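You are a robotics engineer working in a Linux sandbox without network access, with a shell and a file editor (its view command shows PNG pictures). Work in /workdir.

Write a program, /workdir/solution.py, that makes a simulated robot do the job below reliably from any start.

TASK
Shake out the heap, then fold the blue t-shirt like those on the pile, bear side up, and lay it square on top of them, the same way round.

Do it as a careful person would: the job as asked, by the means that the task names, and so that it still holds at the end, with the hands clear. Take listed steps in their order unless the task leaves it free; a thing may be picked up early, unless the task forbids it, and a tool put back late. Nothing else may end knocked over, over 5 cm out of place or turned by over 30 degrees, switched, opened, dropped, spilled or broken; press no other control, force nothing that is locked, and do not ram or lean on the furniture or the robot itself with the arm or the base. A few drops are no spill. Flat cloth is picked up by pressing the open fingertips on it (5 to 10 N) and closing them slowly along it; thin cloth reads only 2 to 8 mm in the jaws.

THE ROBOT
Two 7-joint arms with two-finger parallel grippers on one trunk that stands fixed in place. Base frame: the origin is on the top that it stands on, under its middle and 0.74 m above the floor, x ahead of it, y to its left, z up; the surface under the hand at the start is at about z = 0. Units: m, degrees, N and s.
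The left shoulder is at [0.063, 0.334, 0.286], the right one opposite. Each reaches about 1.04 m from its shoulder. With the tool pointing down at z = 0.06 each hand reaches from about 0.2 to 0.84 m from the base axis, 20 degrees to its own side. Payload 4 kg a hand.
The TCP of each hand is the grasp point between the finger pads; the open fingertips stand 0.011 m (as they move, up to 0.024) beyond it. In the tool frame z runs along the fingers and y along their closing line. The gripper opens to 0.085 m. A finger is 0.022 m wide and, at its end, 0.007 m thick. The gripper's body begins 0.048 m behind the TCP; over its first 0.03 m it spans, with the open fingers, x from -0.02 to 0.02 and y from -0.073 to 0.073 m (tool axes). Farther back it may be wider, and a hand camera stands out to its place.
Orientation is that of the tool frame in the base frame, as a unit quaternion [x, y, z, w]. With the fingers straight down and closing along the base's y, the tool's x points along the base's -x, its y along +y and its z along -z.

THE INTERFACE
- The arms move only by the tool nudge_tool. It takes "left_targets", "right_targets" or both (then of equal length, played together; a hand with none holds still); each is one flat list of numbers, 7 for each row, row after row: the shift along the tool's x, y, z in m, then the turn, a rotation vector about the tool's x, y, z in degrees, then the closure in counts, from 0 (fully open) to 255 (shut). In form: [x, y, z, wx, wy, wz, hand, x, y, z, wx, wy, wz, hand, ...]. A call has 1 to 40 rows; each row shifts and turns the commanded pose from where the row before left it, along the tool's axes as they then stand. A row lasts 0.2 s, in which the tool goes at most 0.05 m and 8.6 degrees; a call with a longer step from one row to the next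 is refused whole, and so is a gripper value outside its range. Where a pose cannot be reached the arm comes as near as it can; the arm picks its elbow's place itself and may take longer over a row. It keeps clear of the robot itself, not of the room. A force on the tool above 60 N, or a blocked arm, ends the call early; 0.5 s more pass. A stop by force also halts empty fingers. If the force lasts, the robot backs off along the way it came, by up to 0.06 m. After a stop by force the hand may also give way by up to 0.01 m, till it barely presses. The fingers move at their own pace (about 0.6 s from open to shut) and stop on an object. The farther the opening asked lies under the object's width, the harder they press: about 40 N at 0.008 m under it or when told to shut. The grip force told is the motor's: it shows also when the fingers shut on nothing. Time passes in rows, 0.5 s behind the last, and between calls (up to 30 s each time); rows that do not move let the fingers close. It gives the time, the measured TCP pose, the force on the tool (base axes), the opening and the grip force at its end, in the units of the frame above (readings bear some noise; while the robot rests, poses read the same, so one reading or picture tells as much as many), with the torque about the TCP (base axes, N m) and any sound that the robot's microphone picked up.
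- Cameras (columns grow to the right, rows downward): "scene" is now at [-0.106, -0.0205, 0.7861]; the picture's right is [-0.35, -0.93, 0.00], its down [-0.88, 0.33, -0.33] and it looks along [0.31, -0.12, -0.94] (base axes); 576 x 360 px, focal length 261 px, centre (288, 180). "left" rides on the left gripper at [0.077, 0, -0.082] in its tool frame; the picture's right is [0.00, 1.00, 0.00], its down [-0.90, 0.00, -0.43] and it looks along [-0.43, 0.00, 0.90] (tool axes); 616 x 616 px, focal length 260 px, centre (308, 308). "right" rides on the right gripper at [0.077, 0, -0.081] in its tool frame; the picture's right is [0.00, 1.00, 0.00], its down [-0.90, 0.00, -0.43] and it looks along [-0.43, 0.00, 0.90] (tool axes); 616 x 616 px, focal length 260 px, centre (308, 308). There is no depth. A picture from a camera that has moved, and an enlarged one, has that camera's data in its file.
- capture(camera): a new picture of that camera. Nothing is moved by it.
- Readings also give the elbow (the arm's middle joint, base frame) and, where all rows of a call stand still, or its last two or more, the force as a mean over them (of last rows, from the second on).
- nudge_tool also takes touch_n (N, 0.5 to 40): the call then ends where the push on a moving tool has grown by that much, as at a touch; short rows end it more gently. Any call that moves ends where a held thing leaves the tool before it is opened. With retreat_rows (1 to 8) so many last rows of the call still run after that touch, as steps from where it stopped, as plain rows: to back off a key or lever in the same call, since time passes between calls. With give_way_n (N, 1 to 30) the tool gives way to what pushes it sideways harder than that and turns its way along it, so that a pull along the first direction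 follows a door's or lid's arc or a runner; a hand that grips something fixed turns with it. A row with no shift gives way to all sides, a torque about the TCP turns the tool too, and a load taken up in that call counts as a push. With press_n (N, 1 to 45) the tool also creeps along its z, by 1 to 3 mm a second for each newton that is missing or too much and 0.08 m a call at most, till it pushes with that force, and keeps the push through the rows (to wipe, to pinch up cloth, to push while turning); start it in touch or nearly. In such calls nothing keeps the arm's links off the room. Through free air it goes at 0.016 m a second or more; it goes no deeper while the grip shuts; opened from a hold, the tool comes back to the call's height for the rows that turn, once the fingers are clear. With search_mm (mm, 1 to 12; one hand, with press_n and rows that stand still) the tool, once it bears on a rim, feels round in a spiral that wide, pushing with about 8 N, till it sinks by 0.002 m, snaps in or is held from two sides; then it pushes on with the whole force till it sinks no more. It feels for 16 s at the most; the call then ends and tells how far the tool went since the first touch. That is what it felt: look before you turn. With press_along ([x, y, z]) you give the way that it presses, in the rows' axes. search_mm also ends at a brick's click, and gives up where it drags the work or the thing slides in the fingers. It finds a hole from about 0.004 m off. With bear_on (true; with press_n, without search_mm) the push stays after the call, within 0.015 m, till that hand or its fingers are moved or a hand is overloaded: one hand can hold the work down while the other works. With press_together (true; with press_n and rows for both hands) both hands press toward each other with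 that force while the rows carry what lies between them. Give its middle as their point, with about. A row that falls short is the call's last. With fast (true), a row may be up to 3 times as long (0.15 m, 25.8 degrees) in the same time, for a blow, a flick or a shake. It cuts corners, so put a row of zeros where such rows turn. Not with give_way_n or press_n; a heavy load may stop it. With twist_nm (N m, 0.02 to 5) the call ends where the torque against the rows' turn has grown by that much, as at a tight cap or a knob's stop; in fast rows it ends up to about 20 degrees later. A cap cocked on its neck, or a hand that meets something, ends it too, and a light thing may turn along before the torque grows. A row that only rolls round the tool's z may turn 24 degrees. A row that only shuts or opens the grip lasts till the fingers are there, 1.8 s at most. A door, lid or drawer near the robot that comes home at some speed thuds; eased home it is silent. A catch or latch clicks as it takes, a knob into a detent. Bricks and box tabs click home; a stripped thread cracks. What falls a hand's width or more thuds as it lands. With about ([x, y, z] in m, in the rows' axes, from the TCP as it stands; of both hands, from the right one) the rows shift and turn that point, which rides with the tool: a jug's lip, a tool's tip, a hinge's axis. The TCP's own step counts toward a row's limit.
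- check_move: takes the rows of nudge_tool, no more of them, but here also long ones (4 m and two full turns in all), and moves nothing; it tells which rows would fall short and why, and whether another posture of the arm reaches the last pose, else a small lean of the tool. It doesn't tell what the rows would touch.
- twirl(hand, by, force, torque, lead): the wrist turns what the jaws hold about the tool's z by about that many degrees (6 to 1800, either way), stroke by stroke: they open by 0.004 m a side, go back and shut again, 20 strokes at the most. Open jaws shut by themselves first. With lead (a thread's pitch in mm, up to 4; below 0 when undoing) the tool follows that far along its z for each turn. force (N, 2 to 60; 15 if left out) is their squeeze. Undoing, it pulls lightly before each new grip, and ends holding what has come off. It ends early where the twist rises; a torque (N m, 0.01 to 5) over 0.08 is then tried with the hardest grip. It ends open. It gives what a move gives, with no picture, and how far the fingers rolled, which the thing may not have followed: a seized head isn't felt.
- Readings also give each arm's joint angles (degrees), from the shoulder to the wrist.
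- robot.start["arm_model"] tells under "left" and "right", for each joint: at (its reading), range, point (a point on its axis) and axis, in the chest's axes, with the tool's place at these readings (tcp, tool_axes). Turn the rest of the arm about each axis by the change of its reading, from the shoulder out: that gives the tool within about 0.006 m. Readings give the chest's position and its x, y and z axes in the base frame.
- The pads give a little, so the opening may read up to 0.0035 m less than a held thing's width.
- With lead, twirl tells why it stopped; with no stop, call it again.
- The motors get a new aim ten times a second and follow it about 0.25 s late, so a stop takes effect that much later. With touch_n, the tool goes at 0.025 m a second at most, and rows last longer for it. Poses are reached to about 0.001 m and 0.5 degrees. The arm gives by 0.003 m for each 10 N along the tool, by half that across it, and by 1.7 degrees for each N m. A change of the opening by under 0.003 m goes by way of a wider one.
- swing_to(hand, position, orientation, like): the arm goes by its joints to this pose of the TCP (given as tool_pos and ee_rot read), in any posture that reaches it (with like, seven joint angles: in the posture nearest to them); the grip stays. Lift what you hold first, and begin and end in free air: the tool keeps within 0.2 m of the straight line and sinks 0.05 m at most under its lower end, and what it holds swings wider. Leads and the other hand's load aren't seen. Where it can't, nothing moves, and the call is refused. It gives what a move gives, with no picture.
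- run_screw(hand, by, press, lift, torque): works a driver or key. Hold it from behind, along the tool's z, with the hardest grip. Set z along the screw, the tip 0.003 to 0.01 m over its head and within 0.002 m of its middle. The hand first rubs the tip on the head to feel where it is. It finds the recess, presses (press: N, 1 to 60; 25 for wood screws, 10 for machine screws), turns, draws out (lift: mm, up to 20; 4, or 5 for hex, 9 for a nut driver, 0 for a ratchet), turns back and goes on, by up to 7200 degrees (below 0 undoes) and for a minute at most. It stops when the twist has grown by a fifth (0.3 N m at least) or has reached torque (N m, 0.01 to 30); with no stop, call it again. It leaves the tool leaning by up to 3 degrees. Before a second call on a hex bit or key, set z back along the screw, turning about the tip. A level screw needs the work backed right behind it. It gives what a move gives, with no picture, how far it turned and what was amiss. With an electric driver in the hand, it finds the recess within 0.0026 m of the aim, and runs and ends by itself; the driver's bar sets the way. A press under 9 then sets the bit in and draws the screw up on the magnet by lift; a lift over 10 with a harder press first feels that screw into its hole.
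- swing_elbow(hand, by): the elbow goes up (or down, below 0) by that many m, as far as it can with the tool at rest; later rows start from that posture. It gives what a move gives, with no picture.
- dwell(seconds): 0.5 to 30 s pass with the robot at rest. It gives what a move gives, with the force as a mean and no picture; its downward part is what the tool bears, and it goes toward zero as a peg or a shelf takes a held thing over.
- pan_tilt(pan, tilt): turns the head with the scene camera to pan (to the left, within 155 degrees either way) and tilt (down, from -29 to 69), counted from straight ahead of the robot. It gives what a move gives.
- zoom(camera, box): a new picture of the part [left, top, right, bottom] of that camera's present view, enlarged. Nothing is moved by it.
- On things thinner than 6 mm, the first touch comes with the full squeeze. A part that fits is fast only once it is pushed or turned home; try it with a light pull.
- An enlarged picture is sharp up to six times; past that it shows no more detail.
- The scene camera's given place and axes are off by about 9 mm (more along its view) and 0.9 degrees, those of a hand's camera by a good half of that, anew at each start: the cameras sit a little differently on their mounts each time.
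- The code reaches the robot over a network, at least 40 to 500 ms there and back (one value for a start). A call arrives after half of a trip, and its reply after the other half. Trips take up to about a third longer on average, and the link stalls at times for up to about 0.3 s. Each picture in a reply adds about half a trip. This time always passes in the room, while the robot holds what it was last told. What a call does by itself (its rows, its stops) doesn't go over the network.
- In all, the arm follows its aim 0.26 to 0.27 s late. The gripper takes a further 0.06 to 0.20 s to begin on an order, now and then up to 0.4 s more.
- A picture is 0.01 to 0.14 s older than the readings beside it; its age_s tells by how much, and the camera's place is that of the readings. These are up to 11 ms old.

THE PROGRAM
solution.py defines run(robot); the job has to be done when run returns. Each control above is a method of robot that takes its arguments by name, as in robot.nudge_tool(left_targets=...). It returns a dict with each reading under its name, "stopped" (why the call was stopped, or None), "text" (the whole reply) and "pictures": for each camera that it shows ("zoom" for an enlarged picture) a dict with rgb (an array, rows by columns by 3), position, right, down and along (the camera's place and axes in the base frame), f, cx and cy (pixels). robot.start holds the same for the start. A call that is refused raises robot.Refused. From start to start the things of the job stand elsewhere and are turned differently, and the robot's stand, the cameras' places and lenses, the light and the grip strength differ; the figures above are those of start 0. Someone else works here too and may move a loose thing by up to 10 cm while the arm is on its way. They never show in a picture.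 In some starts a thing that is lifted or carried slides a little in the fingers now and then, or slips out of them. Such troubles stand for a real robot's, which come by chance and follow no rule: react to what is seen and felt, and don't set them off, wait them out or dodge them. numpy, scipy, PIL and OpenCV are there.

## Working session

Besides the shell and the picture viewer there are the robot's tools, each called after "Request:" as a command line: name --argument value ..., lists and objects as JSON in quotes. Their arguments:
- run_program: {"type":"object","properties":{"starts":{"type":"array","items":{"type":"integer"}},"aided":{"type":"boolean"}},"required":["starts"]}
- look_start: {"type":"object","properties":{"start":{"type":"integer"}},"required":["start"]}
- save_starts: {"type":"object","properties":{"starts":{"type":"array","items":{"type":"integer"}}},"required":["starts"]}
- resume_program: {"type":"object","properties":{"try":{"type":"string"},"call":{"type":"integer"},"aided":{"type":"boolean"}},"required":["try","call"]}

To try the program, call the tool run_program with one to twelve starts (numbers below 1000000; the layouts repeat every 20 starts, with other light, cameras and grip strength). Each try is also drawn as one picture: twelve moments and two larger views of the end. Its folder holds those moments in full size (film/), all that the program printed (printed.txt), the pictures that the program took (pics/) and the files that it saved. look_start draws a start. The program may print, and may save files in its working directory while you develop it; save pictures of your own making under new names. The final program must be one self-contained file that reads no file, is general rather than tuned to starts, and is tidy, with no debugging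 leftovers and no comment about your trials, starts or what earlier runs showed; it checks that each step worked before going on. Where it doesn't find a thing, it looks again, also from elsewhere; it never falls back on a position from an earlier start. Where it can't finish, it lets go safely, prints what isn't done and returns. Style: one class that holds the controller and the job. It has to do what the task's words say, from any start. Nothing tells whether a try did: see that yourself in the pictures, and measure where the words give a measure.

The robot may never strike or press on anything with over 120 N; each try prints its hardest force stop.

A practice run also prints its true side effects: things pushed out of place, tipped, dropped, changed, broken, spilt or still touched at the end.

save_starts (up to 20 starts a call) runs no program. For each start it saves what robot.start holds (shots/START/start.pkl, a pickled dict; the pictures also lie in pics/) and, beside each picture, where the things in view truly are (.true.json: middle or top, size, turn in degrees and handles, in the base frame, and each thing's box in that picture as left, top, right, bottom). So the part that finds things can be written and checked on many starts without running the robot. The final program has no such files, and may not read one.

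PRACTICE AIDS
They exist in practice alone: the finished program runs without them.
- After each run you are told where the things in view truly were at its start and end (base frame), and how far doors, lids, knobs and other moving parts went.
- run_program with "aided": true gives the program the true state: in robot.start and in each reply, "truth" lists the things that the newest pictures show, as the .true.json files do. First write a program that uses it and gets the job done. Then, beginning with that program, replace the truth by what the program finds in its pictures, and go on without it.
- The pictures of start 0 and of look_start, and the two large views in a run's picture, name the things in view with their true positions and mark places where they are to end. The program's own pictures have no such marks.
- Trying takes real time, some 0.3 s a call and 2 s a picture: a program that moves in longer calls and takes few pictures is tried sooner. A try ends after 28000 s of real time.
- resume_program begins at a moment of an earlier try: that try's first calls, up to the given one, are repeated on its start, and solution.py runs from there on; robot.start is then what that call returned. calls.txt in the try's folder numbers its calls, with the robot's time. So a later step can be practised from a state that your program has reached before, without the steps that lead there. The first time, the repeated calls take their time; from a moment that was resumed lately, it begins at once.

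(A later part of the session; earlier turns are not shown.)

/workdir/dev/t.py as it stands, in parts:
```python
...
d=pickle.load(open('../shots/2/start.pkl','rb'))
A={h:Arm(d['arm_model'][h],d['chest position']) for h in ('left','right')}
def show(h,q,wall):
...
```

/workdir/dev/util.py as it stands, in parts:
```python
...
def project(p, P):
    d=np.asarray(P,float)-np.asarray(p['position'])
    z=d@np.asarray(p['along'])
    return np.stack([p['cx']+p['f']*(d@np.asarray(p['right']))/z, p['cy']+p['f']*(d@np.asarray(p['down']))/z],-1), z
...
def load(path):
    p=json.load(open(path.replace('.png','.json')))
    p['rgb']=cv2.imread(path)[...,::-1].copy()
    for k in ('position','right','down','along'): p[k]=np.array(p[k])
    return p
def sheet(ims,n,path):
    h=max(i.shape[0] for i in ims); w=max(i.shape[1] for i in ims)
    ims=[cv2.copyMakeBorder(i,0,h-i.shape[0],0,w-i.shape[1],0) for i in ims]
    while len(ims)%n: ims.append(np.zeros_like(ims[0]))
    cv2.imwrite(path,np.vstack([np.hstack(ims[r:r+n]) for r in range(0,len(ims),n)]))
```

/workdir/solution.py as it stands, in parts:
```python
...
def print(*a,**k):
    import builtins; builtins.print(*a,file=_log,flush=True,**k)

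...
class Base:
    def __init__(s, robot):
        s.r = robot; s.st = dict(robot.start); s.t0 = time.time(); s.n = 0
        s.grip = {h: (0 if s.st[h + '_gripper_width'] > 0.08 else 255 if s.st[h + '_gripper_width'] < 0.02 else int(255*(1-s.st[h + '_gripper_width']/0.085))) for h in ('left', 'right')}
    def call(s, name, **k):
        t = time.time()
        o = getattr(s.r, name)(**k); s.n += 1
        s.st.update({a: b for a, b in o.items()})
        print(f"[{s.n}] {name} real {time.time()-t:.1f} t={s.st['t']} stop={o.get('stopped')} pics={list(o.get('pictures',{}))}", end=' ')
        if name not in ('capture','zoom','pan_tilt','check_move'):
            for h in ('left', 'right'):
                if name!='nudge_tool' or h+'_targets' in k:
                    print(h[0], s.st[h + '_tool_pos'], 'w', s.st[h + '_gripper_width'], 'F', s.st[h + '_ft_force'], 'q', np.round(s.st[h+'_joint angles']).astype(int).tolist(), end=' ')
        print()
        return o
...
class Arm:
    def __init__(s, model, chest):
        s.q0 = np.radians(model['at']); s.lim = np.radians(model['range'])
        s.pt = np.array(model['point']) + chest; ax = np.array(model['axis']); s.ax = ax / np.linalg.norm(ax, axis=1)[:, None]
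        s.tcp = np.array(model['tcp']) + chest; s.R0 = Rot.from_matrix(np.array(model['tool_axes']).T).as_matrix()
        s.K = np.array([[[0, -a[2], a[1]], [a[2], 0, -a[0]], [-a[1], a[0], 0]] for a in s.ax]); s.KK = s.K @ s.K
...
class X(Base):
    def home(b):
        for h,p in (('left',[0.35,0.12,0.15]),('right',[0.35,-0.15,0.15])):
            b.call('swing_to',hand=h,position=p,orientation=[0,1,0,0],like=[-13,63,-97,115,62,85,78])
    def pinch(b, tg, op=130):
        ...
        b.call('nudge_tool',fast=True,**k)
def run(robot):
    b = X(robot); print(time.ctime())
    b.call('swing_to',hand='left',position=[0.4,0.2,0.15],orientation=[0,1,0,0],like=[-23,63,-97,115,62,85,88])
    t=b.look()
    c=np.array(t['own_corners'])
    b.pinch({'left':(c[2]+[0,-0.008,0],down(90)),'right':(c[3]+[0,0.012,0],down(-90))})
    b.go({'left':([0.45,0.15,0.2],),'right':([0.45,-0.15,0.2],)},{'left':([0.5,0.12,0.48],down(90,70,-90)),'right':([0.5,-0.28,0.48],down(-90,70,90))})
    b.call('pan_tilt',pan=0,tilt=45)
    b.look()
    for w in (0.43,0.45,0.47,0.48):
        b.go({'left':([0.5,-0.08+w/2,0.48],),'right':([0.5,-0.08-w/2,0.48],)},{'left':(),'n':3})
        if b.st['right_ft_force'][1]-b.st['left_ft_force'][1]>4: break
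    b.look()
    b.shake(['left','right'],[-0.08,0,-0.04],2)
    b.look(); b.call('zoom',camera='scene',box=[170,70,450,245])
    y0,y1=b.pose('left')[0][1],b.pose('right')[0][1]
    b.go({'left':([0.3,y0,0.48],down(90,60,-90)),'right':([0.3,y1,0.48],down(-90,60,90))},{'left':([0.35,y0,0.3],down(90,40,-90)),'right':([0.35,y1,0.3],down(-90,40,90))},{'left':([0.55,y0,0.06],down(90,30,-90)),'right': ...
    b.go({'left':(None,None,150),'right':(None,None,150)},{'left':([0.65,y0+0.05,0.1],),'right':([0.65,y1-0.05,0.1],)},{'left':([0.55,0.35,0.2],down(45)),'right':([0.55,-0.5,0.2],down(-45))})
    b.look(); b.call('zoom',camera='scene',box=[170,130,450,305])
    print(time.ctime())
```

```bash
mkdir -p /workdir/src; cd /workdir/src; cat > 00_head.py <<'E'
"""Shake out a crumpled t-shirt, fold it like those on the pile and stack it on them."""
import cv2
import numpy as np
from scipy import ndimage, optimize
from scipy.spatial import cKDTree
from scipy.spatial.transform import Rotation

LEFT, RIGHT = HANDS = ("left", "right")
OTHER = {LEFT: RIGHT, RIGHT: LEFT}
SIDE = {LEFT: 1, RIGHT: -1}
UP = np.array([0.0, 0.0, 1.0])
OPEN, AJAR, SHUT = 0, 140, 255

# The shelf that overhangs the table: how far it stands out of the wall, and its underside.
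SHELF_DEPTH, SHELF_Z = 0.30, 0.645
# Balls that wrap an arm: (from joint, to joint, share of the way, radius) ...
ARM_BALLS = [(0, 1, -0.7, 0.05), (0, 1, 0.0, 0.05), (0, 1, 1.0, 0.075),
             (1, 3, 0.25, 0.06), (1, 3, 0.45, 0.052), (1, 3, 0.65, 0.052), (1, 3, 0.83, 0.062),
             (1, 3, 1.0, 0.07), (3, 5, 0.2, 0.06), (3, 5, 0.4, 0.052), (3, 5, 0.6, 0.045),
             (3, 5, 0.8, 0.046), (3, 5, 1.0, 0.052), (5, 6, 0.4, 0.045), (5, 6, 0.8, 0.042)]
# ... and its gripper with the cameras: (x, y, z in the tool frame, radius).
HAND_BALLS = np.array([(0, 0, -0.135, 0.043), (0, 0, -0.085, 0.04), (0.05, 0.025, -0.15, 0.028),
                       (0.05, -0.025, -0.15, 0.028), (0.08, 0, -0.092, 0.026),
                       (-0.052, 0, -0.115, 0.026), (0, 0.03, -0.055, 0.026),
                       (0, -0.03, -0.055, 0.026), (0, 0, -0.012, 0.016)])
RADII = np.r_[[ball[3] for ball in ARM_BALLS], HAND_BALLS[:, 3]]
# The post that carries the head, with its foot plate: (x, y, z, radius).
POST = np.array([(0, 0, 0.03, 0.055), (0.05, 0, 0.09, 0.04), (-0.06, 0, 0.08, 0.05)]
                + [(-0.02 * i, 0, 0.12 + 0.09 * i, 0.05) for i in range(8)]
                + [(-0.14, 0, 0.86, 0.13)])


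class Trouble(Exception):
    """A step did not work out."""


def unit(vector):
    return np.asarray(vector, float) / np.linalg.norm(vector)


def at(place, z):
    """The point at height z over a place on the table."""
    return np.array([place[0], place[1], z], float)


def course(degrees):
    return np.array([np.cos(np.radians(degrees)), np.sin(np.radians(degrees))])


def bearing(vector):
    return float(np.degrees(np.arctan2(vector[1], vector[0])))


def wrap(degrees):
    return (degrees + 180) % 360 - 180


def aim(heading, lean=0.0, roll=0.0):
    """Tool axes with the fingers leaned from straight down toward a heading.

    With no roll the hand's camera is on the heading's side and the jaws close across it.
    """
    turn = Rotation.from_euler("ZYZ", [heading, -lean, roll], degrees=True)
    return turn.as_matrix() @ np.diag([1.0, -1.0, -1.0])


def turn_between(start, end):
    """Rotation vector, in the axes of start, that turns start into end."""
    return Rotation.from_matrix(np.swapaxes(start, -1, -2) @ end).as_rotvec()


E
cat > 20_motion.py <<'E'
class ShirtFolder:
    """The controller of both arms and the job that they do."""

    def __init__(self, robot):
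        self.robot = robot
        self.state = dict(robot.start)
        self.arms = {hand: self.arm_model(hand) for hand in HANDS}
        self.goal = {hand: self.measured(hand) for hand in HANDS}
        self.grip = {hand: OPEN for hand in HANDS}
        self.random = np.random.default_rng(0)
        self.wall = None
#INIT

    # ------------------------------------------------------------------ readings

    def call(self, name, **arguments):
        reply = getattr(self.robot, name)(**arguments)
        self.state.update(reply)
        return reply

    def measured(self, hand):
        return (np.array(self.state[hand + "_tool_pos"]),
                Rotation.from_quat(self.state[hand + "_ee_rot"]).as_matrix())

    def joints(self, hand):
        return np.radians(self.state[hand + "_joint angles"])

    def holds(self, hand):
        return self.grip[hand] == SHUT and self.state[hand + "_gripper_width"] > 0.0008

    # ------------------------------------------------------------------ kinematics

    def arm_model(self, hand):
        model, chest = self.state["arm_model"][hand], np.array(self.state["chest position"])
        axes = np.array([unit(axis) for axis in model["axis"]])
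        cross = np.array([np.cross(np.eye(3), axis) for axis in axes])
        return dict(at=np.radians(model["at"]), range=np.radians(model["range"]).T, axes=axes,
                    cross=cross, points=model["point"] + chest, tcp=model["tcp"] + chest,
                    tool=Rotation.from_matrix(np.transpose(model["tool_axes"])).as_matrix())

    def forward(self, hand, postures):
        """Tool place, tool axes, joint points and joint axes for rows of joint angles."""
        arm = self.arms[hand]
        change = (postures - arm["at"])[..., None, None]
        turns = (np.eye(3) + np.sin(change) * arm["cross"]
                 + (1 - np.cos(change)) * (arm["cross"] @ arm["cross"]))
        turn, shift = np.tile(np.eye(3), (len(postures), 1, 1)), 0.0
        points, axes = [], []
        for joint, point in enumerate(arm["points"]):
            points.append(turn @ point + shift)
            axes.append(turn @ arm["axes"][joint])
            turn = turn @ turns[:, joint]
            shift = points[-1] - turn @ point
        return turn @ arm["tcp"] + shift, turn @ arm["tool"], np.stack(points, 1), np.stack(axes, 1)

    def inverse(self, hand, postures, pose, rounds):
        """Bring postures to a pose with the least joint motion, as the arm does itself."""
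        for _ in range(rounds):
            place, tool, points, axes = self.forward(hand, postures)
            error = np.c_[pose[0] - place,
                          Rotation.from_matrix(pose[1] @ tool.swapaxes(1, 2)).as_rotvec()]
            slope = np.concatenate([np.cross(axes, place[:, None] - points), axes], 2)
            normal = slope.swapaxes(1, 2) @ slope + 1e-4 * np.eye(6)
            step = (slope @ np.linalg.solve(normal, error[..., None]))[..., 0]
            postures = postures + step / np.maximum(1, np.abs(step).max(1, keepdims=True) / 0.4)
        return postures, np.abs(error).max(1) < 0.003

    def postures_for(self, hand, pose):
        """Many different postures that reach a pose, all with the shoulder bent forward."""
        low, high = self.arms[hand]["range"]
        seeds = np.vstack([self.joints(hand), self.random.uniform(low, high, (160, 7))])
        found, reached = self.inverse(hand, seeds, pose, 30)
        found = found[reached]
        for joint in (1, 3):
            found[found[:, joint] < 0] = self.mirrored(found[found[:, joint] < 0], joint)
        found = np.radians(wrap(np.degrees(np.vstack([found, self.mirrored(found, 5)]))))
        if len(found):
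            found = self.inverse(hand, found, pose, 4)[0]
        found = found[((found > low) & (found < high)).all(1)]
        return found[np.unique(np.round(found / 0.2), axis=0, return_index=True)[1]]

    @staticmethod
    def mirrored(postures, joint):
        """The same arm shapes with one hinge bent the other way round."""
        postures = postures.copy()
        postures[:, joint] *= -1
        postures[:, [joint - 1, joint + 1]] += np.pi
        return postures

    def balls(self, hand, postures):
        place, tool, points, _ = self.forward(hand, postures.reshape(-1, 7))
        arm = [points[:, a] + share * (points[:, b] - points[:, a]) for a, b, share, _ in ARM_BALLS]
        gripper = place[:, None] + HAND_BALLS[:, :3] @ tool.swapaxes(1, 2)
        return np.concatenate([np.stack(arm, 1), gripper], 1).reshape(*postures.shape[:-1], -1, 3)

    @staticmethod
    def gap(balls, radii, others, other_radii):
        square = ((balls ** 2).sum(-1)[..., :, None] + (others ** 2).sum(-1)[..., None, :]
                  - 2 * balls @ others.swapaxes(-1, -2))
        return (np.sqrt(np.abs(square)) - radii[:, None] - other_radii).min((-1, -2))

    def shelf_gaps(self, balls):
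        ahead, under = self.wall - SHELF_DEPTH - balls[..., 0], SHELF_Z - balls[..., 2]
        return (np.hypot(np.maximum(ahead, 0), np.maximum(under, 0))
                + np.minimum(np.maximum(ahead, under), 0) - RADII)

    def margin(self, hand, postures, floor=0.0):
        """Room to spare (m) from the furniture, the robot and the ends of the joints' ranges."""
        balls = self.balls(hand, postures)
        low, high = self.arms[hand]["range"]
        height, wrist = balls[..., 2] - RADII, len(ARM_BALLS) - 3
        return np.min([
            self.shelf_gaps(balls).min(-1) - 0.015,
            (self.wall - balls[..., 0] - RADII).min(-1) - 0.012,
            (1.08 - np.abs(balls[..., 1]) - RADII).min(-1),
            (0.5 + balls[..., 0]).min(-1),
            height[..., 3:wrist + 1].min(-1) - 0.08,
            2 * (height[..., wrist:].min(-1) - floor),
            self.gap(balls, RADII, POST[:, :3], POST[:, 3]) - 0.01,
            self.gap(balls[..., wrist:, :], RADII[wrist:], balls[..., :6, :], RADII[:6]) - 0.015,
            0.15 * (np.minimum(postures - low, high - postures).min(-1) - 0.05)], axis=0)

    def arm_gap(self, balls, others):
        return self.gap(balls, RADII, others, RADII) - 0.015

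    # ------------------------------------------------------------------ moves by the joints

    def free_line(self, hand, start, end, floor, least):
        steps = int(np.abs(end - start).max() / 0.05) + 2
        line = np.linspace(start, end, steps)
        other = self.balls(OTHER[hand], self.joints(OTHER[hand]))
        room = np.minimum(self.margin(hand, line, floor), self.arm_gap(self.balls(hand, line), other))
        return room.min() >= least

    def route(self, hand, end):
        """Postures that lead through free air to the given one (a two-sided random tree)."""
        start = self.joints(hand)
        ends = np.array([start, end])
        balls = self.balls(hand, ends)
        floor = min(0.10, (balls[..., 2] - RADII)[:, 3:].min() - 0.02)
        other = self.balls(OTHER[hand], self.joints(OTHER[hand]))
        least = min(0.01, self.margin(hand, ends, floor).min() - 0.002,
                    self.arm_gap(balls, other).min() - 0.002)

        def free(a, b):
            return self.free_line(hand, a, b, floor, least)

        def nearest(tree, posture):
            return min(tree, key=lambda path: np.linalg.norm(path[-1] - posture))

        if free(start, end):
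            return [end]
        trees, routes = ([[start]], [[end]]), []
        for attempt in range(1500):
            spread = self.random.normal(0, min(0.3 + attempt / 100, 1.5), 7)
            target = start + self.random.random() * (end - start) + spread
            branch = nearest(trees[attempt % 2], target)
            step = target - branch[-1]
            new = branch[-1] + step / max(1, np.linalg.norm(step) / self.random.uniform(0.4, 2))
            if free(branch[-1], new):
                trees[attempt % 2].append(branch + [new])
                rest = nearest(trees[1 - attempt % 2], new)
                if free(new, rest[-1]):
                    routes.append((branch + [new] + rest[::-1])[::-1 if attempt % 2 else 1])
            if len(routes) >= 4:
                break
        if not routes:
            raise Trouble(f"the {hand} arm has no free way")
        path = min(routes, key=lambda way: np.abs(np.diff(way, axis=0)).max(1).sum())
        short, index = [], 0
        while index < len(path) - 1:
            index = next(k for k in range(len(path) - 1, index, -1)
                         if k == index + 1 or free(path[index], path[k]))
            short.append(path[index])
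        return short

    def swing(self, hand, end):
        """Go straight in joint space, in pieces short enough to be played as they are."""
        start = self.joints(hand)
        pieces = int(np.abs(end - start)[:6].max() / 0.7) + 1
        for posture in np.linspace(start, end, pieces + 1)[1:]:
            place, tool, _, _ = self.forward(hand, posture[None])
            try:
                reply = self.call("swing_to", hand=hand, position=place[0].tolist(),
                                  orientation=Rotation.from_matrix(tool[0]).as_quat().tolist(),
                                  like=np.degrees(posture).tolist())
            except self.robot.Refused as refusal:
                raise Trouble(f"the {hand} arm cannot swing: {refusal}") from refusal
            self.goal[hand] = self.measured(hand)
            if reply["stopped"]:
                raise Trouble(reply["stopped"])

    def travel(self, hand, end):
        for retries_left in (2, 1, 0):
            try:
                for posture in self.route(hand, end):
                    self.swing(hand, posture)
                return
            except Trouble:
                if not retries_left:
                    raise

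    def duck(self, hand):
        """Draw an arm that stands close under the shelf away from it."""
        def nearness(postures):
            return np.exp(-self.shelf_gaps(self.balls(hand, postures)) / 0.02).sum(-1)

        posture = start = self.joints(hand)
        for _ in range(40):
            if self.shelf_gaps(self.balls(hand, posture)).min() > 0.04:
                break
            slope = nearness(posture + 0.01 * np.eye(7)) - nearness(posture)
            posture = posture - 0.02 * unit(slope)
        if posture is not start:
            self.swing(hand, posture)

    # ------------------------------------------------------------------ moves of the tools

    def trace(self, start, way, pace):
        """Cut a way into rows of (place, axes, closure) for each hand.

        A way is a list of stations {hand: (place, axes, closure)}; what is None or left out
        stays as it was, and "rows" sets the least number of rows to a station.
        """
        rows = {hand: [(*start[hand][:2], self.grip[hand])]
                for hand in HANDS if any(hand in station for station in way)}
        for station in way:
            count, legs = station.get("rows", 1), {}
            for hand, done in rows.items():
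                given = (*station.get(hand, ()), None, None, None)
                place, axes, grip = (old if new is None else new for old, new in zip(done[-1], given))
                shift, turn = place - done[-1][0], turn_between(done[-1][1], axes)
                legs[hand] = shift, turn, grip - done[-1][2]
                count = max(count, int(np.linalg.norm(shift) / station.get("pace", pace)) + 1,
                            int(np.linalg.norm(turn) / np.radians(8)) + 1)
            for hand, (shift, turn, closing) in legs.items():
                place, axes, grip = rows[hand][-1]
                rows[hand] += [(place + share * shift,
                                axes @ Rotation.from_rotvec(share * turn).as_matrix(),
                                grip + share * closing) for share in np.arange(1, count + 1) / count]
        return rows

    def rehearse(self, hand, postures, rows):
        """Play rows from several postures: the postures passed and the least margin of each."""
        passed, sound = [postures], np.ones(len(postures), bool)
        for row in rows[1:]:
            postures, reached = self.inverse(hand, postures, row, 3)
            sound &= reached & (np.abs(postures - passed[-1]).max(1) < 0.6)
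            passed.append(postures)
        passed = np.array(passed)
        return passed, np.where(sound, self.margin(hand, passed[1:]).min(0), -1.0)

    def choose(self, options, rows):
        """The postures to start from that leave most room all along the rows, and that room."""
        picks = {}
        for hand in HANDS:
            now = self.joints(hand)
            if hand not in rows:
                picks[hand] = [(now, self.balls(hand, now), 1.0, 0.0)]
                continue
            if not len(options[hand]):
                return None, -1.0
            passed, room = self.rehearse(hand, options[hand], rows[hand])
            effort = 0.004 * np.abs(options[hand] - now).max(1)
            best = np.argsort(effort - np.minimum(room, 0.035))[:8]
            picks[hand] = [(passed[0, k], self.balls(hand, passed[1:, k]), room[k], effort[k])
                           for k in best]
        pairs = [(min(left[2], right[2], self.arm_gap(left[1], right[1]).min()), left, right)
                 for left in picks[LEFT] for right in picks[RIGHT]]
        room, left, right = max(pairs, key=lambda p: min(p[0], 0.035) - p[1][3] - p[2][3])
        return {hand: pick[0] for hand, pick in zip(HANDS, (left, right)) if hand in rows}, room

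    def plan(self, way):
        """Postures at the first station of a way from which all of it can be played."""
        rows = self.trace(way[0], way, 0.045)
        options = {}
        for hand in rows:
            found = self.postures_for(hand, way[0][hand])
            options[hand] = found[self.margin(hand, found) > 0] if len(found) else found
        return self.choose(options, rows)

    def approach(self, ways):
        """Bring the empty hands to the start of the first way that has room; tell its index."""
        tried = []
        for index, way in enumerate(ways):
            postures, room = self.plan(way)
            tried.append((room, index, postures, way))
            if room > 0.008:
                break
        room, index, postures, way = max(tried, key=lambda entry: entry[0], default=(-1,) * 4)
        if room < 0:
            raise Trouble("the arms have no room for the next move")
        order = sorted(postures, reverse=True, key=lambda hand: self.arm_gap(
            self.balls(hand, postures[hand]), self.balls(OTHER[hand], self.joints(OTHER[hand]))))
        for hand in order:
            self.travel(hand, postures[hand])
        return index

    def make_room(self, rows):
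        """Swing the elbows, with the tools at rest, if the rows cannot be played otherwise."""
        if self.choose({hand: self.joints(hand)[None] for hand in rows}, rows)[1] > -0.006:
            return
        options = {}
        for hand in rows:
            now = self.joints(hand)
            near, reached = self.inverse(hand, now + self.random.normal(0, 0.4, (50, 7)),
                                         self.goal[hand], 12)
            near = near[reached & (np.abs(near - now).max(1) < 0.7)]
            options[hand] = np.vstack([now, near])
        postures, room = self.choose(options, rows)
        if room < -0.006:
            raise Trouble("the arms have no room to go on")
        for hand, end in postures.items():
            start = self.joints(hand)
            steps = np.linspace(start, end, int(np.ceil(np.abs(end - start).max() / 0.2)) + 1)[1:]
            for posture in steps:
                self.swing(hand, self.inverse(hand, posture[None], rows[hand][0], 4)[0][0])

    def move(self, *way, pace=0.04, **options):
        """Play a way with the tools, after checking it for the whole of both arms."""
        self.make_room(self.trace(self.goal, way, pace))
        rows = self.trace(self.goal, way, pace)
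        for first in range(0, len(next(iter(rows.values()))) - 1, 40):
            targets = {}
            for hand in rows:
                part = rows[hand][first:first + 41]
                targets[hand + "_targets"] = [
                    float(number) for a, b in zip(part, part[1:]) for number in
                    (*(b[0] - a[0]) @ a[1], *np.degrees(turn_between(a[1], b[1])), round(b[2]))]
                self.goal[hand], self.grip[hand] = part[-1][:2], round(part[-1][2])
            stopped = self.call("nudge_tool", **targets, **options)["stopped"]
            astray = [hand for hand in rows
                      if np.linalg.norm(self.measured(hand)[0] - self.goal[hand][0]) > 0.012]
            feeling = "press_n" in options or "touch_n" in options
            for hand in rows if stopped or feeling else astray:
                self.goal[hand] = self.measured(hand)
            if stopped and "touch_n" in options:
                return stopped
            if stopped or (astray and not feeling):
                raise Trouble(stopped or f"the {astray[0]} hand fell short")
        return None

    def rest_pose(self, hand):
        """Beside the work and out of the head camera's view of it."""
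        return np.array([self.wall - 0.17, 0.56 * SIDE[hand], 0.2]), aim(-135 * SIDE[hand])

    def park(self, *hands):
        for hand in hands or HANDS:
            pose = self.rest_pose(hand)
            if np.linalg.norm(self.goal[hand][0] - pose[0]) > 0.02:
                outward = np.radians([[-70.0, 65, -95, 100, 65, 90, 100]])
                self.travel(hand, self.inverse(hand, outward, pose, 20)[0][0])

E
cat > ../dev/devtools.py <<'E'


import time, pickle, traceback
_log = open('log.txt', 'w')
def log(*a):
    print(*a, file=_log, flush=True)
np.set_printoptions(precision=3, suppress=True, linewidth=200)
ARM = __ARM__
class Dev(ShirtFolder):
    n = 0
    def __init__(s, robot):
        if 'arm_model' not in robot.start: robot.start['arm_model'] = ARM
        super().__init__(robot)
        for h in HANDS:
            w = s.state[h + '_gripper_width']; s.grip[h] = SHUT if s.state[h + '_finger_force'] > 5 else int(np.clip(255 * (1 - w / 0.085), 0, 255))
    def call(s, name, **k):
        t = time.time()
        try: o = super().call(name, **k)
        except s.robot.Refused as e:
            s.n += 1; log(f'[{s.n}] REFUSED', name, e); raise
        s.n += 1
        msg = f"[{s.n}] {name} real {time.time()-t:.1f} t={s.state['t']} " + '<'.join(f.name for f in traceback.extract_stack()[::-1][1:5] if f.name not in ('move', 'swing', 'travel','run','main','<module>'))
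        if o.get('stopped'): msg += ' STOP ' + o['stopped']
        for h in HANDS:
            if k.get('hand') == h or h + '_targets' in k:
                msg += f" | {h[0]} {s.state[h+'_tool_pos']} w {s.state[h+'_gripper_width']} F {s.state[h+'_ft_force']} q {np.round(s.state[h+'_joint angles']).astype(int).tolist()} m {float(s.margin(h, s.joints(h))):.3f}"
                if name == 'nudge_tool': msg += f" e {np.linalg.norm(s.measured(h)[0]-s.goal[h][0])*1000:.1f}"
                if 'like' in k: msg += f" dq {np.abs(np.array(k['like'])-s.state[h+'_joint angles']).max():.0f}"
        for line in o['text'].split('\n'):
            if any(w in line for w in ('leant', 'hardest', 'sound', 'heard', 'short')): msg += ' !! ' + line
        log(msg)
        if 'truth' in o and name in ('capture', 'zoom'):
            t = s.truth()
            if t: log('   truth', {k: t.get(k) for k in ('own_corners', 'neck', 'lies_open', 'top_z')})
        return o
    def truth(s, name='blue t-shirt'):
        for t in s.state.get('truth', []):
            if t['name'] == name: return t
    def plan(s, way):
        t = time.process_time(); r = super().plan(way); log(f'   plan room {r[1]:.3f} cpu {time.process_time()-t:.2f}'); return r
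    def route(s, h, e):
        t = time.process_time(); r = super().route(h, e)
        if len(r) > 1: log(f'   route {len(r)} cpu {time.process_time()-t:.2f}')
        return r
def run(robot):
    b = Dev(robot)
    try: main(b)
    except Exception: log(traceback.format_exc()); print(traceback.format_exc()[-300:])
E
cat > ../build.sh <<'E'
#!/bin/bash
# usage: build.sh [experiment file]; without one the final program is built
cd /workdir
python3 - "$@" <<'P'
import sys,glob,pickle
s=''.join(open(f).read() for f in sorted(glob.glob('src/[0-8]*.py')))
try: init=open('src/init.txt').read()
except FileNotFoundError: init=''
s=s.replace('#INIT\n',init).rstrip('\n')+'\n'
open('dev/core.py','w').write(s)
if len(sys.argv)>1:
    s+=open('dev/devtools.py').read().replace('__ARM__',repr(pickle.load(open('shots/0/start.pkl','rb'))['arm_model']))+''.join(open(f).read() for f in sys.argv[1:])
else: s+='\n\ndef run(robot):\n    ShirtFolder(robot).run()\n'
open('solution.py','w').write(s)
compile(s,'solution.py','exec')
P
E
chmod +x ../build.sh; cd ..; cat > dev/e6.py <<'E'
def main(b):
    b.wall=round(b.truth()['centre'][0]*20)/20+0.53
    for h in HANDS: b.duck(h)
    b.park()
    b.call('pan_tilt',pan=-10,tilt=60); b.call('capture',camera='scene')
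    for x,yl,yr in ((b.wall-0.1,0.2,-0.35),(b.wall-0.3,0.15,-0.35)):
        way=[{LEFT:(np.array([x,yl,0.14]),aim(-90,30),SHUT),RIGHT:(np.array([x,yr,0.14]),aim(90,30),SHUT)},{LEFT:(np.array([x,yl,0.04]),),RIGHT:(np.array([x,yr,0.04]),)}]
        b.approach([way]); b.move(*way)
        p=b.call('capture',camera='scene')['pictures']['scene']
        for h in HANDS:
            d=b.goal[h][0]-p['position']; u=p['cx']+p['f']*(d@p['right'])/(d@p['along']); v=p['cy']+p['f']*(d@p['down'])/(d@p['along'])
            z=b.call('zoom',camera='scene',box=[int(u-48),int(v-30),int(u+48),int(v+30)])
            pickle.dump((b.measured(h),z['pictures']['zoom']),open(f'cal{b.n}.pkl','wb'))
        b.move(way[0])
E
./build.sh dev/e6.py
```

```text
(no output)
```

Request:
run_program --starts '[3,5,7,14,17,12]' --aided true

```text
start 3: the program ran to its end; ended at 47 s after 28 calls; force stops 0; side effects: none; picture: runs/009_start3/film.png
truly, at the start (base frame, m): blue t-shirt middle [0.191, -0.187, 0.032], its own corners (two of the hem, then the upper outer ends) [[0.195, -0.266, 0.001], [0.186, -0.194, 0.001], [0.289, -0.138, 0.001], [0.114, -0.242, 0.001]], the middle of its top edge [0.213, -0.103, 0.005], 21% lying open; folded blue t-shirt middle [0.246, -0.612, 0.04], turned -119.0 degrees; folded blue t-shirt middle [0.255, -0.608, 0.019], turned -122.0 degrees; stacking board middle [0.253, -0.61, 0.005], turned -121.0 degrees
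truly, at the end (base frame, m): blue t-shirt middle [0.191, -0.187, 0.032], its own corners (two of the hem, then the upper outer ends) [[0.195, -0.266, 0.001], [0.186, -0.194, 0.001], [0.289, -0.138, 0.001], [0.114, -0.242, 0.001]], the middle of its top edge [0.213, -0.103, 0.005], 21% lying open; guest towel middle [0.447, 0.349, 0.023], its own corners [[0.572, 0.378, 0.001], [0.459, 0.39, 0.004], [0.301, 0.406, 0.003], [0.434, 0.306, 0.017]], 18% lying open; folded blue t-shirt middle [0.246, -0.612, 0.04], turned -119.0 degrees; folded blue t-shirt middle [0.255, -0.608, 0.019], turned -122.0 degrees; stacking board middle [0.253, -0.61, 0.005], turned -121.0 degrees

start 5: the program ran to its end; ended at 51 s after 24 calls; force stops 0; side effects: none; picture: runs/009_start5/film.png
truly, at the start (base frame, m): blue t-shirt middle [0.041, -0.137, 0.032], its own corners (two of the hem, then the upper outer ends) [[0.046, -0.216, 0.001], [0.036, -0.144, 0.001], [0.139, -0.088, 0.001], [-0.036, -0.192, 0.001]], the middle of its top edge [0.063, -0.053, 0.005], 21% lying open
truly, at the end (base frame, m): blue t-shirt middle [0.041, -0.137, 0.032], its own corners (two of the hem, then the upper outer ends) [[0.046, -0.216, 0.001], [0.036, -0.144, 0.001], [0.139, -0.088, 0.001], [-0.036, -0.192, 0.001]], the middle of its top edge [0.063, -0.053, 0.005], 21% lying open; guest towel middle [0.297, 0.399, 0.023], its own corners [[0.422, 0.428, 0.001], [0.309, 0.441, 0.004], [0.151, 0.456, 0.003], [0.284, 0.357, 0.017]], 18% lying open
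un
    try: main(b)
         ~~~~^^^
  File "solution.py", line 478, in main
    b.approach([way]); b.move(*way)
    ~~~~~~~~~~^^^^^^^
  File "solution.py", line 362, in approach
    raise Trouble("the arms have no room for the next move")
<run_path>.Trouble: the arms have no room for the next move

start 7: the program ran to its end; ended at 62 s after 30 calls; force stops 0; side effects: none; picture: runs/009_start7/film.png
truly, at the start (base frame, m): blue t-shirt middle [0.041, -0.137, 0.032], its own corners (two of the hem, then the upper outer ends) [[0.046, -0.216, 0.001], [0.036, -0.144, 0.001], [0.139, -0.088, 0.001], [-0.036, -0.192, 0.001]], the middle of its top edge [0.063, -0.053, 0.005], 21% lying open; folded blue t-shirt middle [-0.027, -0.576, 0.04], turned -75.0 degrees; folded blue t-shirt middle [-0.017, -0.563, 0.019], turned -78.0 degrees
truly, at the end (base frame, m): blue t-shirt middle [0.041, -0.137, 0.032], its own corners (two of the hem, then the upper outer ends) [[0.046, -0.216, 0.001], [0.036, -0.144, 0.001], [0.139, -0.088, 0.001], [-0.036, -0.192, 0.001]], the middle of its top edge [0.063, -0.053, 0.005], 21% lying open; guest towel middle [0.297, 0.399, 0.023], its own corners [[0.422, 0.428, 0.001], [0.309, 0.441, 0.004], [0.151, 0.456, 0.003], [0.284, 0.357, 0.017]], 18% lying open
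un
    try: main(b)
         ~~~~^^^
  File "solution.py", line 478, in main
    b.approach([way]); b.move(*way)
    ~~~~~~~~~~^^^^^^^
  File "solution.py", line 362, in approach
    raise Trouble("the arms have no room for the next move")
<run_path>.Trouble: the arms have no room for the next move

start 14: the program ran to its end; ended at 52 s after 30 calls; force stops 0; side effects: none; picture: runs/009_start14/film.png
truly, at the start (base frame, m): blue t-shirt middle [0.159, -0.043, 0.032], its own corners (two of the hem, then the upper outer ends) [[0.155, 0.036, 0.001], [0.164, -0.036, 0.001], [0.061, -0.092, 0.001], [0.236, 0.012, 0.001]], the middle of its top edge [0.137, -0.127, 0.005], 20% lying open; folded blue t-shirt middle [0.194, -0.525, 0.04], turned -91.0 degrees; folded blue t-shirt middle [0.204, -0.523, 0.019], turned -94.0 degrees; stacking board middle [0.199, -0.52, 0.005], turned -93.0 degrees
truly, at the end (base frame, m): blue t-shirt middle [0.159, -0.043, 0.032], its own corners (two of the hem, then the upper outer ends) [[0.155, 0.036, 0.001], [0.164, -0.036, 0.001], [0.061, -0.092, 0.001], [0.236, 0.012, 0.001]], the middle of its top edge [0.137, -0.127, 0.005], 20% lying open; folded blue t-shirt middle [0.194, -0.525, 0.04], turned -91.0 degrees; folded blue t-shirt middle [0.204, -0.523, 0.019], turned -94.0 degrees; stacking board middle [0.199, -0.52, 0.005], turned -93.0 degrees; guest towel middle [0.397, 0.499, 0.023], its own corners [[0.522, 0.528, 0.001], [0.409, 0.541, 0.004], [0.251, 0.556, 0.003], [0.384, 0.457, 0.017]], 18% lying open

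start 17: the program ran to its end; ended at 58 s after 31 calls; force stops 0; side effects: none; picture: runs/009_start17/film.png
truly, at the start (base frame, m): blue t-shirt middle [0.041, -0.137, 0.032], its own corners (two of the hem, then the upper outer ends) [[0.046, -0.216, 0.001], [0.036, -0.144, 0.001], [0.139, -0.088, 0.001], [-0.036, -0.192, 0.001]], the middle of its top edge [0.063, -0.053, 0.005], 21% lying open; folded blue t-shirt middle [0.091, -0.591, 0.04], turned -72.0 degrees; folded blue t-shirt middle [0.1, -0.58, 0.019], turned -74.0 degrees; stacking board middle [0.094, -0.585, 0.005], turned -73.0 degrees
truly, at the end (base frame, m): blue t-shirt middle [0.041, -0.137, 0.032], its own corners (two of the hem, then the upper outer ends) [[0.046, -0.216, 0.001], [0.036, -0.144, 0.001], [0.139, -0.088, 0.001], [-0.036, -0.192, 0.001]], the middle of its top edge [0.063, -0.053, 0.005], 21% lying open; guest towel middle [0.297, 0.399, 0.023], its own corners [[0.422, 0.428, 0.001], [0.309, 0.441, 0.004], [0.151, 0.456, 0.003], [0.284, 0.357, 0.017]], 18% lying open
un
    try: main(b)
         ~~~~^^^
  File "solution.py", line 478, in main
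    b.approach([way]); b.move(*way)
    ~~~~~~~~~~^^^^^^^
  File "solution.py", line 362, in approach
    raise Trouble("the arms have no room for the next move")
<run_path>.Trouble: the arms have no room for the next move

start 12: the program ran to its end; ended at 44 s after 20 calls; force stops 0; side effects: none; picture: runs/009_start12/film.png
truly, at the start (base frame, m): blue t-shirt middle [0.041, -0.137, 0.032], its own corners (two of the hem, then the upper outer ends) [[0.045, -0.216, 0.001], [0.036, -0.144, 0.001], [0.139, -0.088, 0.001], [-0.036, -0.192, 0.001]], the middle of its top edge [0.063, -0.053, 0.005], 21% lying open
truly, at the end (base frame, m): blue t-shirt middle [0.041, -0.137, 0.032], its own corners (two of the hem, then the upper outer ends) [[0.045, -0.216, 0.001], [0.036, -0.144, 0.001], [0.139, -0.088, 0.001], [-0.036, -0.192, 0.001]], the middle of its top edge [0.063, -0.053, 0.005], 21% lying open; guest towel middle [0.297, 0.399, 0.023], its own corners [[0.422, 0.428, 0.001], [0.309, 0.44, 0.004], [0.151, 0.456, 0.003], [0.284, 0.356, 0.017]], 18% lying open
un
    try: main(b)
         ~~~~^^^
  File "solution.py", line 478, in main
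    b.approach([way]); b.move(*way)
    ~~~~~~~~~~^^^^^^^
  File "solution.py", line 362, in approach
    raise Trouble("the arms have no room for the next move")
<run_path>.Trouble: the arms have no room for the next move
```

```bash
cd /workdir; cut -c1-260 runs/009_start7/log.txt | grep -v truth; grep -h 'STOP\|REF\|!!\|route' runs/009*/log.txt | cut -c1-200;  grep -ho 'dq [0-9]*' runs/009*/log.txt | sort | uniq -c | tr '\n' ' '
```

```text
[1] swing_to real 0.5 t=1.0 duck | l [0.3681, -0.0277, 0.2387] w 0.0852 F [0.6, 1.0, -0.5] q [-94, -66, -73, 82, -65, 111, -176] m -0.009 dq 0
[2] swing_to real 0.5 t=2.1 duck | r [0.294, -0.3518, 0.2369] w 0.0853 F [0.0, 0.7, 0.0] q [101, -43, 62, 126, 37, 80, 126] m 0.029 dq 0
   route 3 cpu 0.10
[3] swing_to real 1.6 t=6.1 park | l [0.297, 0.1086, 0.2712] w 0.0852 F [-0.2, -0.4, -0.3] q [-94, -46, -86, 94, -36, 104, -117] m 0.011 dq 2
[4] swing_to real 1.8 t=10.2 park | l [0.2056, 0.2414, 0.2957] w 0.0852 F [0.1, -0.1, -0.1] q [-95, -29, -96, 107, -10, 100, -55] m 0.007 dq 1
[5] REFUSED swing_to it found no way there; nothing moved
   route 4 cpu 0.12
[6] swing_to real 1.3 t=13.2 park | l [0.1496, 0.3002, 0.3182] w 0.0852 F [0.0, -0.5, 0.0] q [-96, -25, -110, 114, 5, 103, -23] m 0.009 dq 2
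[7] REFUSED swing_to it found no way there; nothing moved
   route 3 cpu 0.10
[8] swing_to real 1.2 t=16.4 park | l [0.2147, 0.3554, 0.2211] w 0.0852 F [0.2, 0.3, 0.0] q [-87, -13, -104, 130, 15, 67, -14] m 0.025 dq 2
[9] swing_to real 1.0 t=18.8 park | l [0.3066, 0.3398, 0.2418] w 0.0852 F [0.1, 0.1, 0.1] q [-94, 12, -90, 120, 4, 63, 12] m 0.009 dq 1
[10] swing_to real 1.3 t=21.1 park | l [0.3952, 0.4385, 0.2776] w 0.0852 F [-0.4, -0.4, 1.1] q [-102, 37, -76, 110, -8, 59, 40] m 0.068 dq 1
[11] swing_to real 1.2 t=24.0 park | l [0.3515, 0.4629, 0.2245] w 0.0852 F [-0.6, 0.8, 0.6] q [-90, 50, -87, 104, 26, 76, 76] m 0.066 dq 1
[12] swing_to real 1.4 t=26.8 park | l [0.4104, 0.56, 0.1996] w 0.0852 F [0.1, 0.3, 0.3] q [-77, 64, -100, 99, 62, 94, 110] m 0.051 dq 0
   route 3 cpu 0.21
[13] swing_to real 1.3 t=29.8 park | r [0.3596, -0.5324, 0.2634] w 0.0853 F [-0.1, 0.7, 0.1] q [68, -32, 58, 138, 73, 61, 117] m 0.010 dq 2
[14] swing_to real 1.4 t=32.7 park | r [0.3314, -0.636, 0.4294] w 0.0853 F [0.8, 0.1, 0.9] q [27, -18, 29, 136, 91, 66, 124] m 0.015 dq 3
[15] swing_to real 1.3 t=35.3 park | r [0.3355, -0.6689, 0.5264] w 0.0853 F [-0.1, -0.3, 0.6] q [-7, -6, 4, 135, 110, 73, 130] m 0.019 dq 1
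[16] swing_to real 1.2 t=37.9 park | r [0.363, -0.722, 0.531] w 0.0853 F [-0.3, -0.2, 0.4] q [-44, 7, -22, 133, 129, 78, 136] m 0.024 dq 3
[17] swing_to real 1.1 t=40.5 park | r [0.3345, -0.8025, 0.5206] w 0.0853 F [0.2, 0.4, -0.5] q [-81, 18, -46, 131, 147, 83, 140] m 0.028 dq 6
[18] swing_to real 1.3 t=43.0 park | r [0.353, -0.8196, 0.3893] w 0.0853 F [0.1, 1.6, -0.4] q [-77, 30, -58, 121, 118, 83, 128] m 0.048 dq 5
[19] swing_to real 1.0 t=45.4 park | r [0.3835, -0.7321, 0.2456] w 0.0853 F [-0.4, -0.2, -0.2] q [-78, 45, -78, 110, 89, 87, 120] m 0.053 dq 4
[20] swing_to real 1.0 t=47.8 park | r [0.4097, -0.5602, 0.2002] w 0.0853 F [-0.2, 0.0, -0.2] q [-78, 63, -100, 100, 62, 94, 109] m 0.052 dq 0
[21] pan_tilt real 0.9 t=49.6 _run_code
[22] capture real 0.5 t=49.6 _run_code
   plan room 0.032 cpu 0.07
[23] swing_to real 1.1 t=52.5 approach | l [0.4695, 0.3702, 0.1599] w 0.0852 F [-0.8, 0.0, -0.5] q [-61, 59, -86, 103, 47, 70, 83] m 0.046 dq 2
[24] swing_to real 1.0 t=54.9 approach | l [0.4796, 0.1994, 0.1398] w 0.0852 F [0.0, -1.3, 0.4] q [-45, 56, -74, 107, 34, 46, 54] m 0.032 dq 1
[25] swing_to real 1.3 t=57.7 approach | r [0.4799, -0.35, 0.1403] w 0.0853 F [-0.7, -0.4, -0.2] q [-62, 59, -74, 100, 30, 59, 75] m 0.032 dq 1
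[26] nudge_tool real 1.2 t=59.5  | l [0.4808, 0.2004, 0.0398] w 0.0 F [-0.3, -0.2, -0.5] q [-41, 64, -62, 110, 43, 34, 54] m 0.031 e 0.9 | r [0.4785, -0.3498, 0.0395] w 0.0 F [0.0, -0.6, 0.0] q [-59, 67, -64, 104, 38, 48, 76] m 0.033 e 1.6
[27] capture real 0.6 t=59.5 _run_code
[28] zoom real 0.6 t=59.5 _run_code
[29] zoom real 0.6 t=59.5 _run_code
[30] nudge_tool real 1.4 t=62.3  | l [0.4796, 0.2009, 0.1401] w 0.0 F [-0.1, -0.5, -1.3] q [-46, 56, -73, 107, 33, 46, 55] m 0.032 e 1.0 | r [0.4802, -0.3507, 0.1392] w 0.0 F [-0.8, 0.4, 0.0] q [-62, 59, -73, 100, 29, 59, 76] m 0.032 e 1.1
   plan room -0.014 cpu 0.08
Traceback (most recent call last):
  File "solution.py", line 469, in run
    try: main(b)
         ~~~~^^^
  File "solution.py", line 478, in main
    b.approach([way]); b.move(*way)
    ~~~~~~~~~~^^^^^^^
  File "solution.py", line 362, in approach
    raise Trouble("the arms have no room for the next move")
<run_path>.Trouble: the arms have no room for the next move

   route 2 cpu 0.18
   route 2 cpu 0.05
   route 3 cpu 0.24
   route 4 cpu 0.08
   route 4 cpu 0.30
   route 5 cpu 0.33
[16] swing_to real 1.3 t=33.8 park STOP stopped (right hand): the arm was blocked (upper arm on something outside); the commanded pose is now the measured one | r [0.3362, -0.4565, 0.5384] w 0.0854 F 
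   route 2 cpu 0.01
[17] swing_to real 1.1 t=36.3 park | r [0.24, -0.4287, 0.3752] w 0.0854 F [0.9, 0.1, 1.2] q [36, 57, 27, 121, 38, 111, 99] m 0.004 dq 1 !! hardest press of base, trunk or arm so far: 97 N
[18] swing_to real 1.2 t=38.6 park | r [0.2607, -0.5021, 0.2483] w 0.0854 F [0.3, -0.4, 0.4] q [7, 59, -6, 116, 44, 107, 101] m 0.018 dq 1 !! hardest press of base, trunk or arm so far: 97 N
[19] swing_to real 1.0 t=40.8 park | r [0.2729, -0.5099, 0.1354] w 0.0854 F [0.0, 0.7, 0.1] q [-20, 60, -35, 110, 50, 102, 105] m 0.031 dq 1 !! hardest press of base, trunk or arm so far: 97 N
[20] swing_to real 1.2 t=43.1 park | r [0.3357, -0.5001, 0.106] w 0.0854 F [-0.9, 0.1, -0.3] q [-49, 61, -67, 105, 56, 98, 108] m 0.021 dq 1 !! hardest press of base, trunk or arm so far: 97 N
[21] swing_to real 1.2 t=45.4 park | r [0.4094, -0.56, 0.2001] w 0.0854 F [0.0, 0.3, 0.0] q [-78, 63, -100, 100, 62, 94, 110] m 0.052 dq 0 !! hardest press of base, trunk or arm so far: 97 N
[22] pan_tilt real 0.5 t=46.8 _run_code !! hardest press of base, trunk or arm so far: 97 N
[24] swing_to real 1.2 t=49.4 approach | l [0.468, 0.3686, 0.1598] w 0.0853 F [-0.1, -0.1, 0.0] q [-61, 59, -86, 103, 47, 69, 82] m 0.048 dq 1 !! hardest press of base, trunk or arm so far: 97 N
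[25] swing_to real 1.1 t=51.7 approach | l [0.4807, 0.1998, 0.1399] w 0.0853 F [-0.6, -0.2, 0.4] q [-45, 56, -73, 106, 33, 47, 55] m 0.031 dq 1 !! hardest press of base, trunk or arm so far: 97 N
[26] swing_to real 1.3 t=54.5 approach | r [0.4798, -0.3502, 0.1398] w 0.0854 F [0.1, 0.0, -0.2] q [-61, 58, -71, 100, 28, 58, 77] m 0.032 dq 1 !! hardest press of base, trunk or arm so far: 97 N
[27] nudge_tool real 1.0 t=56.1  | l [0.4784, 0.1975, 0.0394] w 0.0004 F [0.1, -0.7, -0.6] q [-40, 63, -61, 111, 42, 33, 54] m 0.034 e 3.0 | r [0.4799, -0.3481, 0.0386] w 0.0 F [1.1, -0.1, -0.3] q [-5
[31] nudge_tool real 1.1 t=58.1  | l [0.4787, 0.2035, 0.1406] w 0.0004 F [0.1, -0.5, -0.2] q [-46, 56, -73, 108, 33, 46, 55] m 0.033 e 3.8 | r [0.4791, -0.3505, 0.1406] w 0.0 F [0.1, -0.2, 0.3] q [-62
   route 2 cpu 0.02
   route 3 cpu 0.07
   route 3 cpu 0.22
   route 3 cpu 0.10
[5] REFUSED swing_to it found no way there; nothing moved
   route 4 cpu 0.12
[7] REFUSED swing_to it found no way there; nothing moved
   route 3 cpu 0.10
   route 3 cpu 0.21
     19 dq 0      40 dq 1       1 dq 17      24 dq 2       1 dq 29      16 dq 3       5 dq 4       1 dq 5       1 dq 6       1 dq 9 
```

```bash
cd /workdir; grep -l STOP runs/009*/log.txt; grep -h -B6 'STOP' runs/009*/log.txt | sed 's/ w 0.* q / q /' | cut -c1-260; grep -h -B2 'dq \(9\|17\)' runs/009*/log.txt | sed 's/ w 0.* q / q /' | cut -c1-200; grep -h '^\[1\]' runs/006*/printed.txt | cut -c100-260;  grep -ho ' e [0-9.]*' runs/009*/log.txt | tr '\n' ' '
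cd dev; python3 -c "
from util import *
import glob
ims=[]
for f in sorted(glob.glob('../runs/009_start*/cal*.pkl'))[:9]:
    (p,R),z=pickle.load(open(f,'rb')); im=z['rgb'][...,::-1].copy()
    for d in (0,0.024):
        uv,_=project(z,p+R[:,2]*d); cv2.circle(im,tuple(int(x) for x in uv),3,(0,0,255),-1)
    ims.append(im[60:300,100:476])
sheet(ims,3,'../pics/a.png')
"
```

```text
runs/009_start17/log.txt
[11] swing_to real 0.9 t=23.0 park | l [0.41, 0.5596, 0.2001] q [-78, 63, -100, 100, 62, 94, 110] m 0.052 dq 0
   route 5 cpu 0.33
[12] swing_to real 0.9 t=25.2 park | r [0.3, -0.4072, 0.2843] q [90, -21, 56, 126, 41, 83, 112] m 0.014 dq 1
[13] swing_to real 0.9 t=27.0 park | r [0.2843, -0.4444, 0.3283] q [73, 1, 44, 127, 44, 86, 99] m 0.035 dq 0
[14] swing_to real 0.8 t=28.9 park | r [0.3284, -0.4932, 0.4377] q [72, 24, 62, 121, 58, 87, 98] m 0.015 dq 3
[15] swing_to real 0.9 t=31.0 park | r [0.3415, -0.4368, 0.6067] q [64, 31, 59, 114, 80, 110, 93] m 0.004 dq 29
[16] swing_to real 1.3 t=33.8 park STOP stopped (right hand): the arm was blocked (upper arm on something outside); the commanded pose is now the measured one | r [0.3362, -0.4565, 0.5384] q [54, 43, 55, 119, 72, 105, 99] m -0.015 dq 17 !! the right upper arm 
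[7] swing_to real 1.6 t=17.3 park | l [0.5099, 0.5604, 0.1998] q [-64, 63, -91, 82, 63, 94, 115] m 0.052 dq 3
   route 4 cpu 0.08
[8] swing_to real 1.2 t=20.0 park | r [0.3369, -0.3008, 0.3305] q [54, 3, 16, 109, 29, 86, 123] m 0.029 dq 9
--
[14] swing_to real 0.8 t=28.9 park | r [0.3284, -0.4932, 0.4377] q [72, 24, 62, 121, 58, 87, 98] m 0.015 dq 3
[15] swing_to real 0.9 t=31.0 park | r [0.3415, -0.4368, 0.6067] q [64, 31, 59, 114, 80, 110, 93] m 0.004 dq 29
[16] swing_to real 1.3 t=33.8 park STOP stopped (right hand): the arm was blocked (upper arm on something outside); the commanded pose is now the measured one | r [0.3362, -0.4565, 0.5384] q [54, 43, 
3] q [-13, 61, -95, 115, 61, 82, 79] r [0.4005, -0.4822, 0.3053] w 0.0851 F [-0.9, 0.5, 0.0] q [10, 11, 42, 97, -8, 75, -147] 
] q [-13, 61, -95, 115, 62, 82, 79] r [0.3687, -0.3991, 0.3556] w 0.085 F [1.4, -0.2, 0.6] q [98, -36, 68, 98, 33, 96, 149] 
2] q [-14, 61, -95, 115, 62, 82, 79] r [0.4385, -0.6112, 0.2956] w 0.0852 F [0.6, 0.4, -0.7] q [-19, 24, 27, 80, -11, 78, -134] 
] q [-13, 61, -95, 115, 61, 82, 79] r [0.3769, -0.3913, 0.314] w 0.0853 F [0.7, 0.3, -0.8] q [106, -44, 67, 104, 40, 95, 138] 
 e 1.5  e 2.1  e 1.1  e 1.6  e 4.1  e 1.9  e 2.2  e 0.3  e 2.5  e 2.3  e 1.5  e 3.8  e 3.0  e 2.4  e 3.8  e 1.2  e 1.8  e 1.9  e 2.2  e 2.5  e 1.4  e 1.4  e 1.3  e 2.2  e 0.7  e 3.2  e 3.0  e 4.3  e 0.9  e 1.6  e 1.0  e 1.1 
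```

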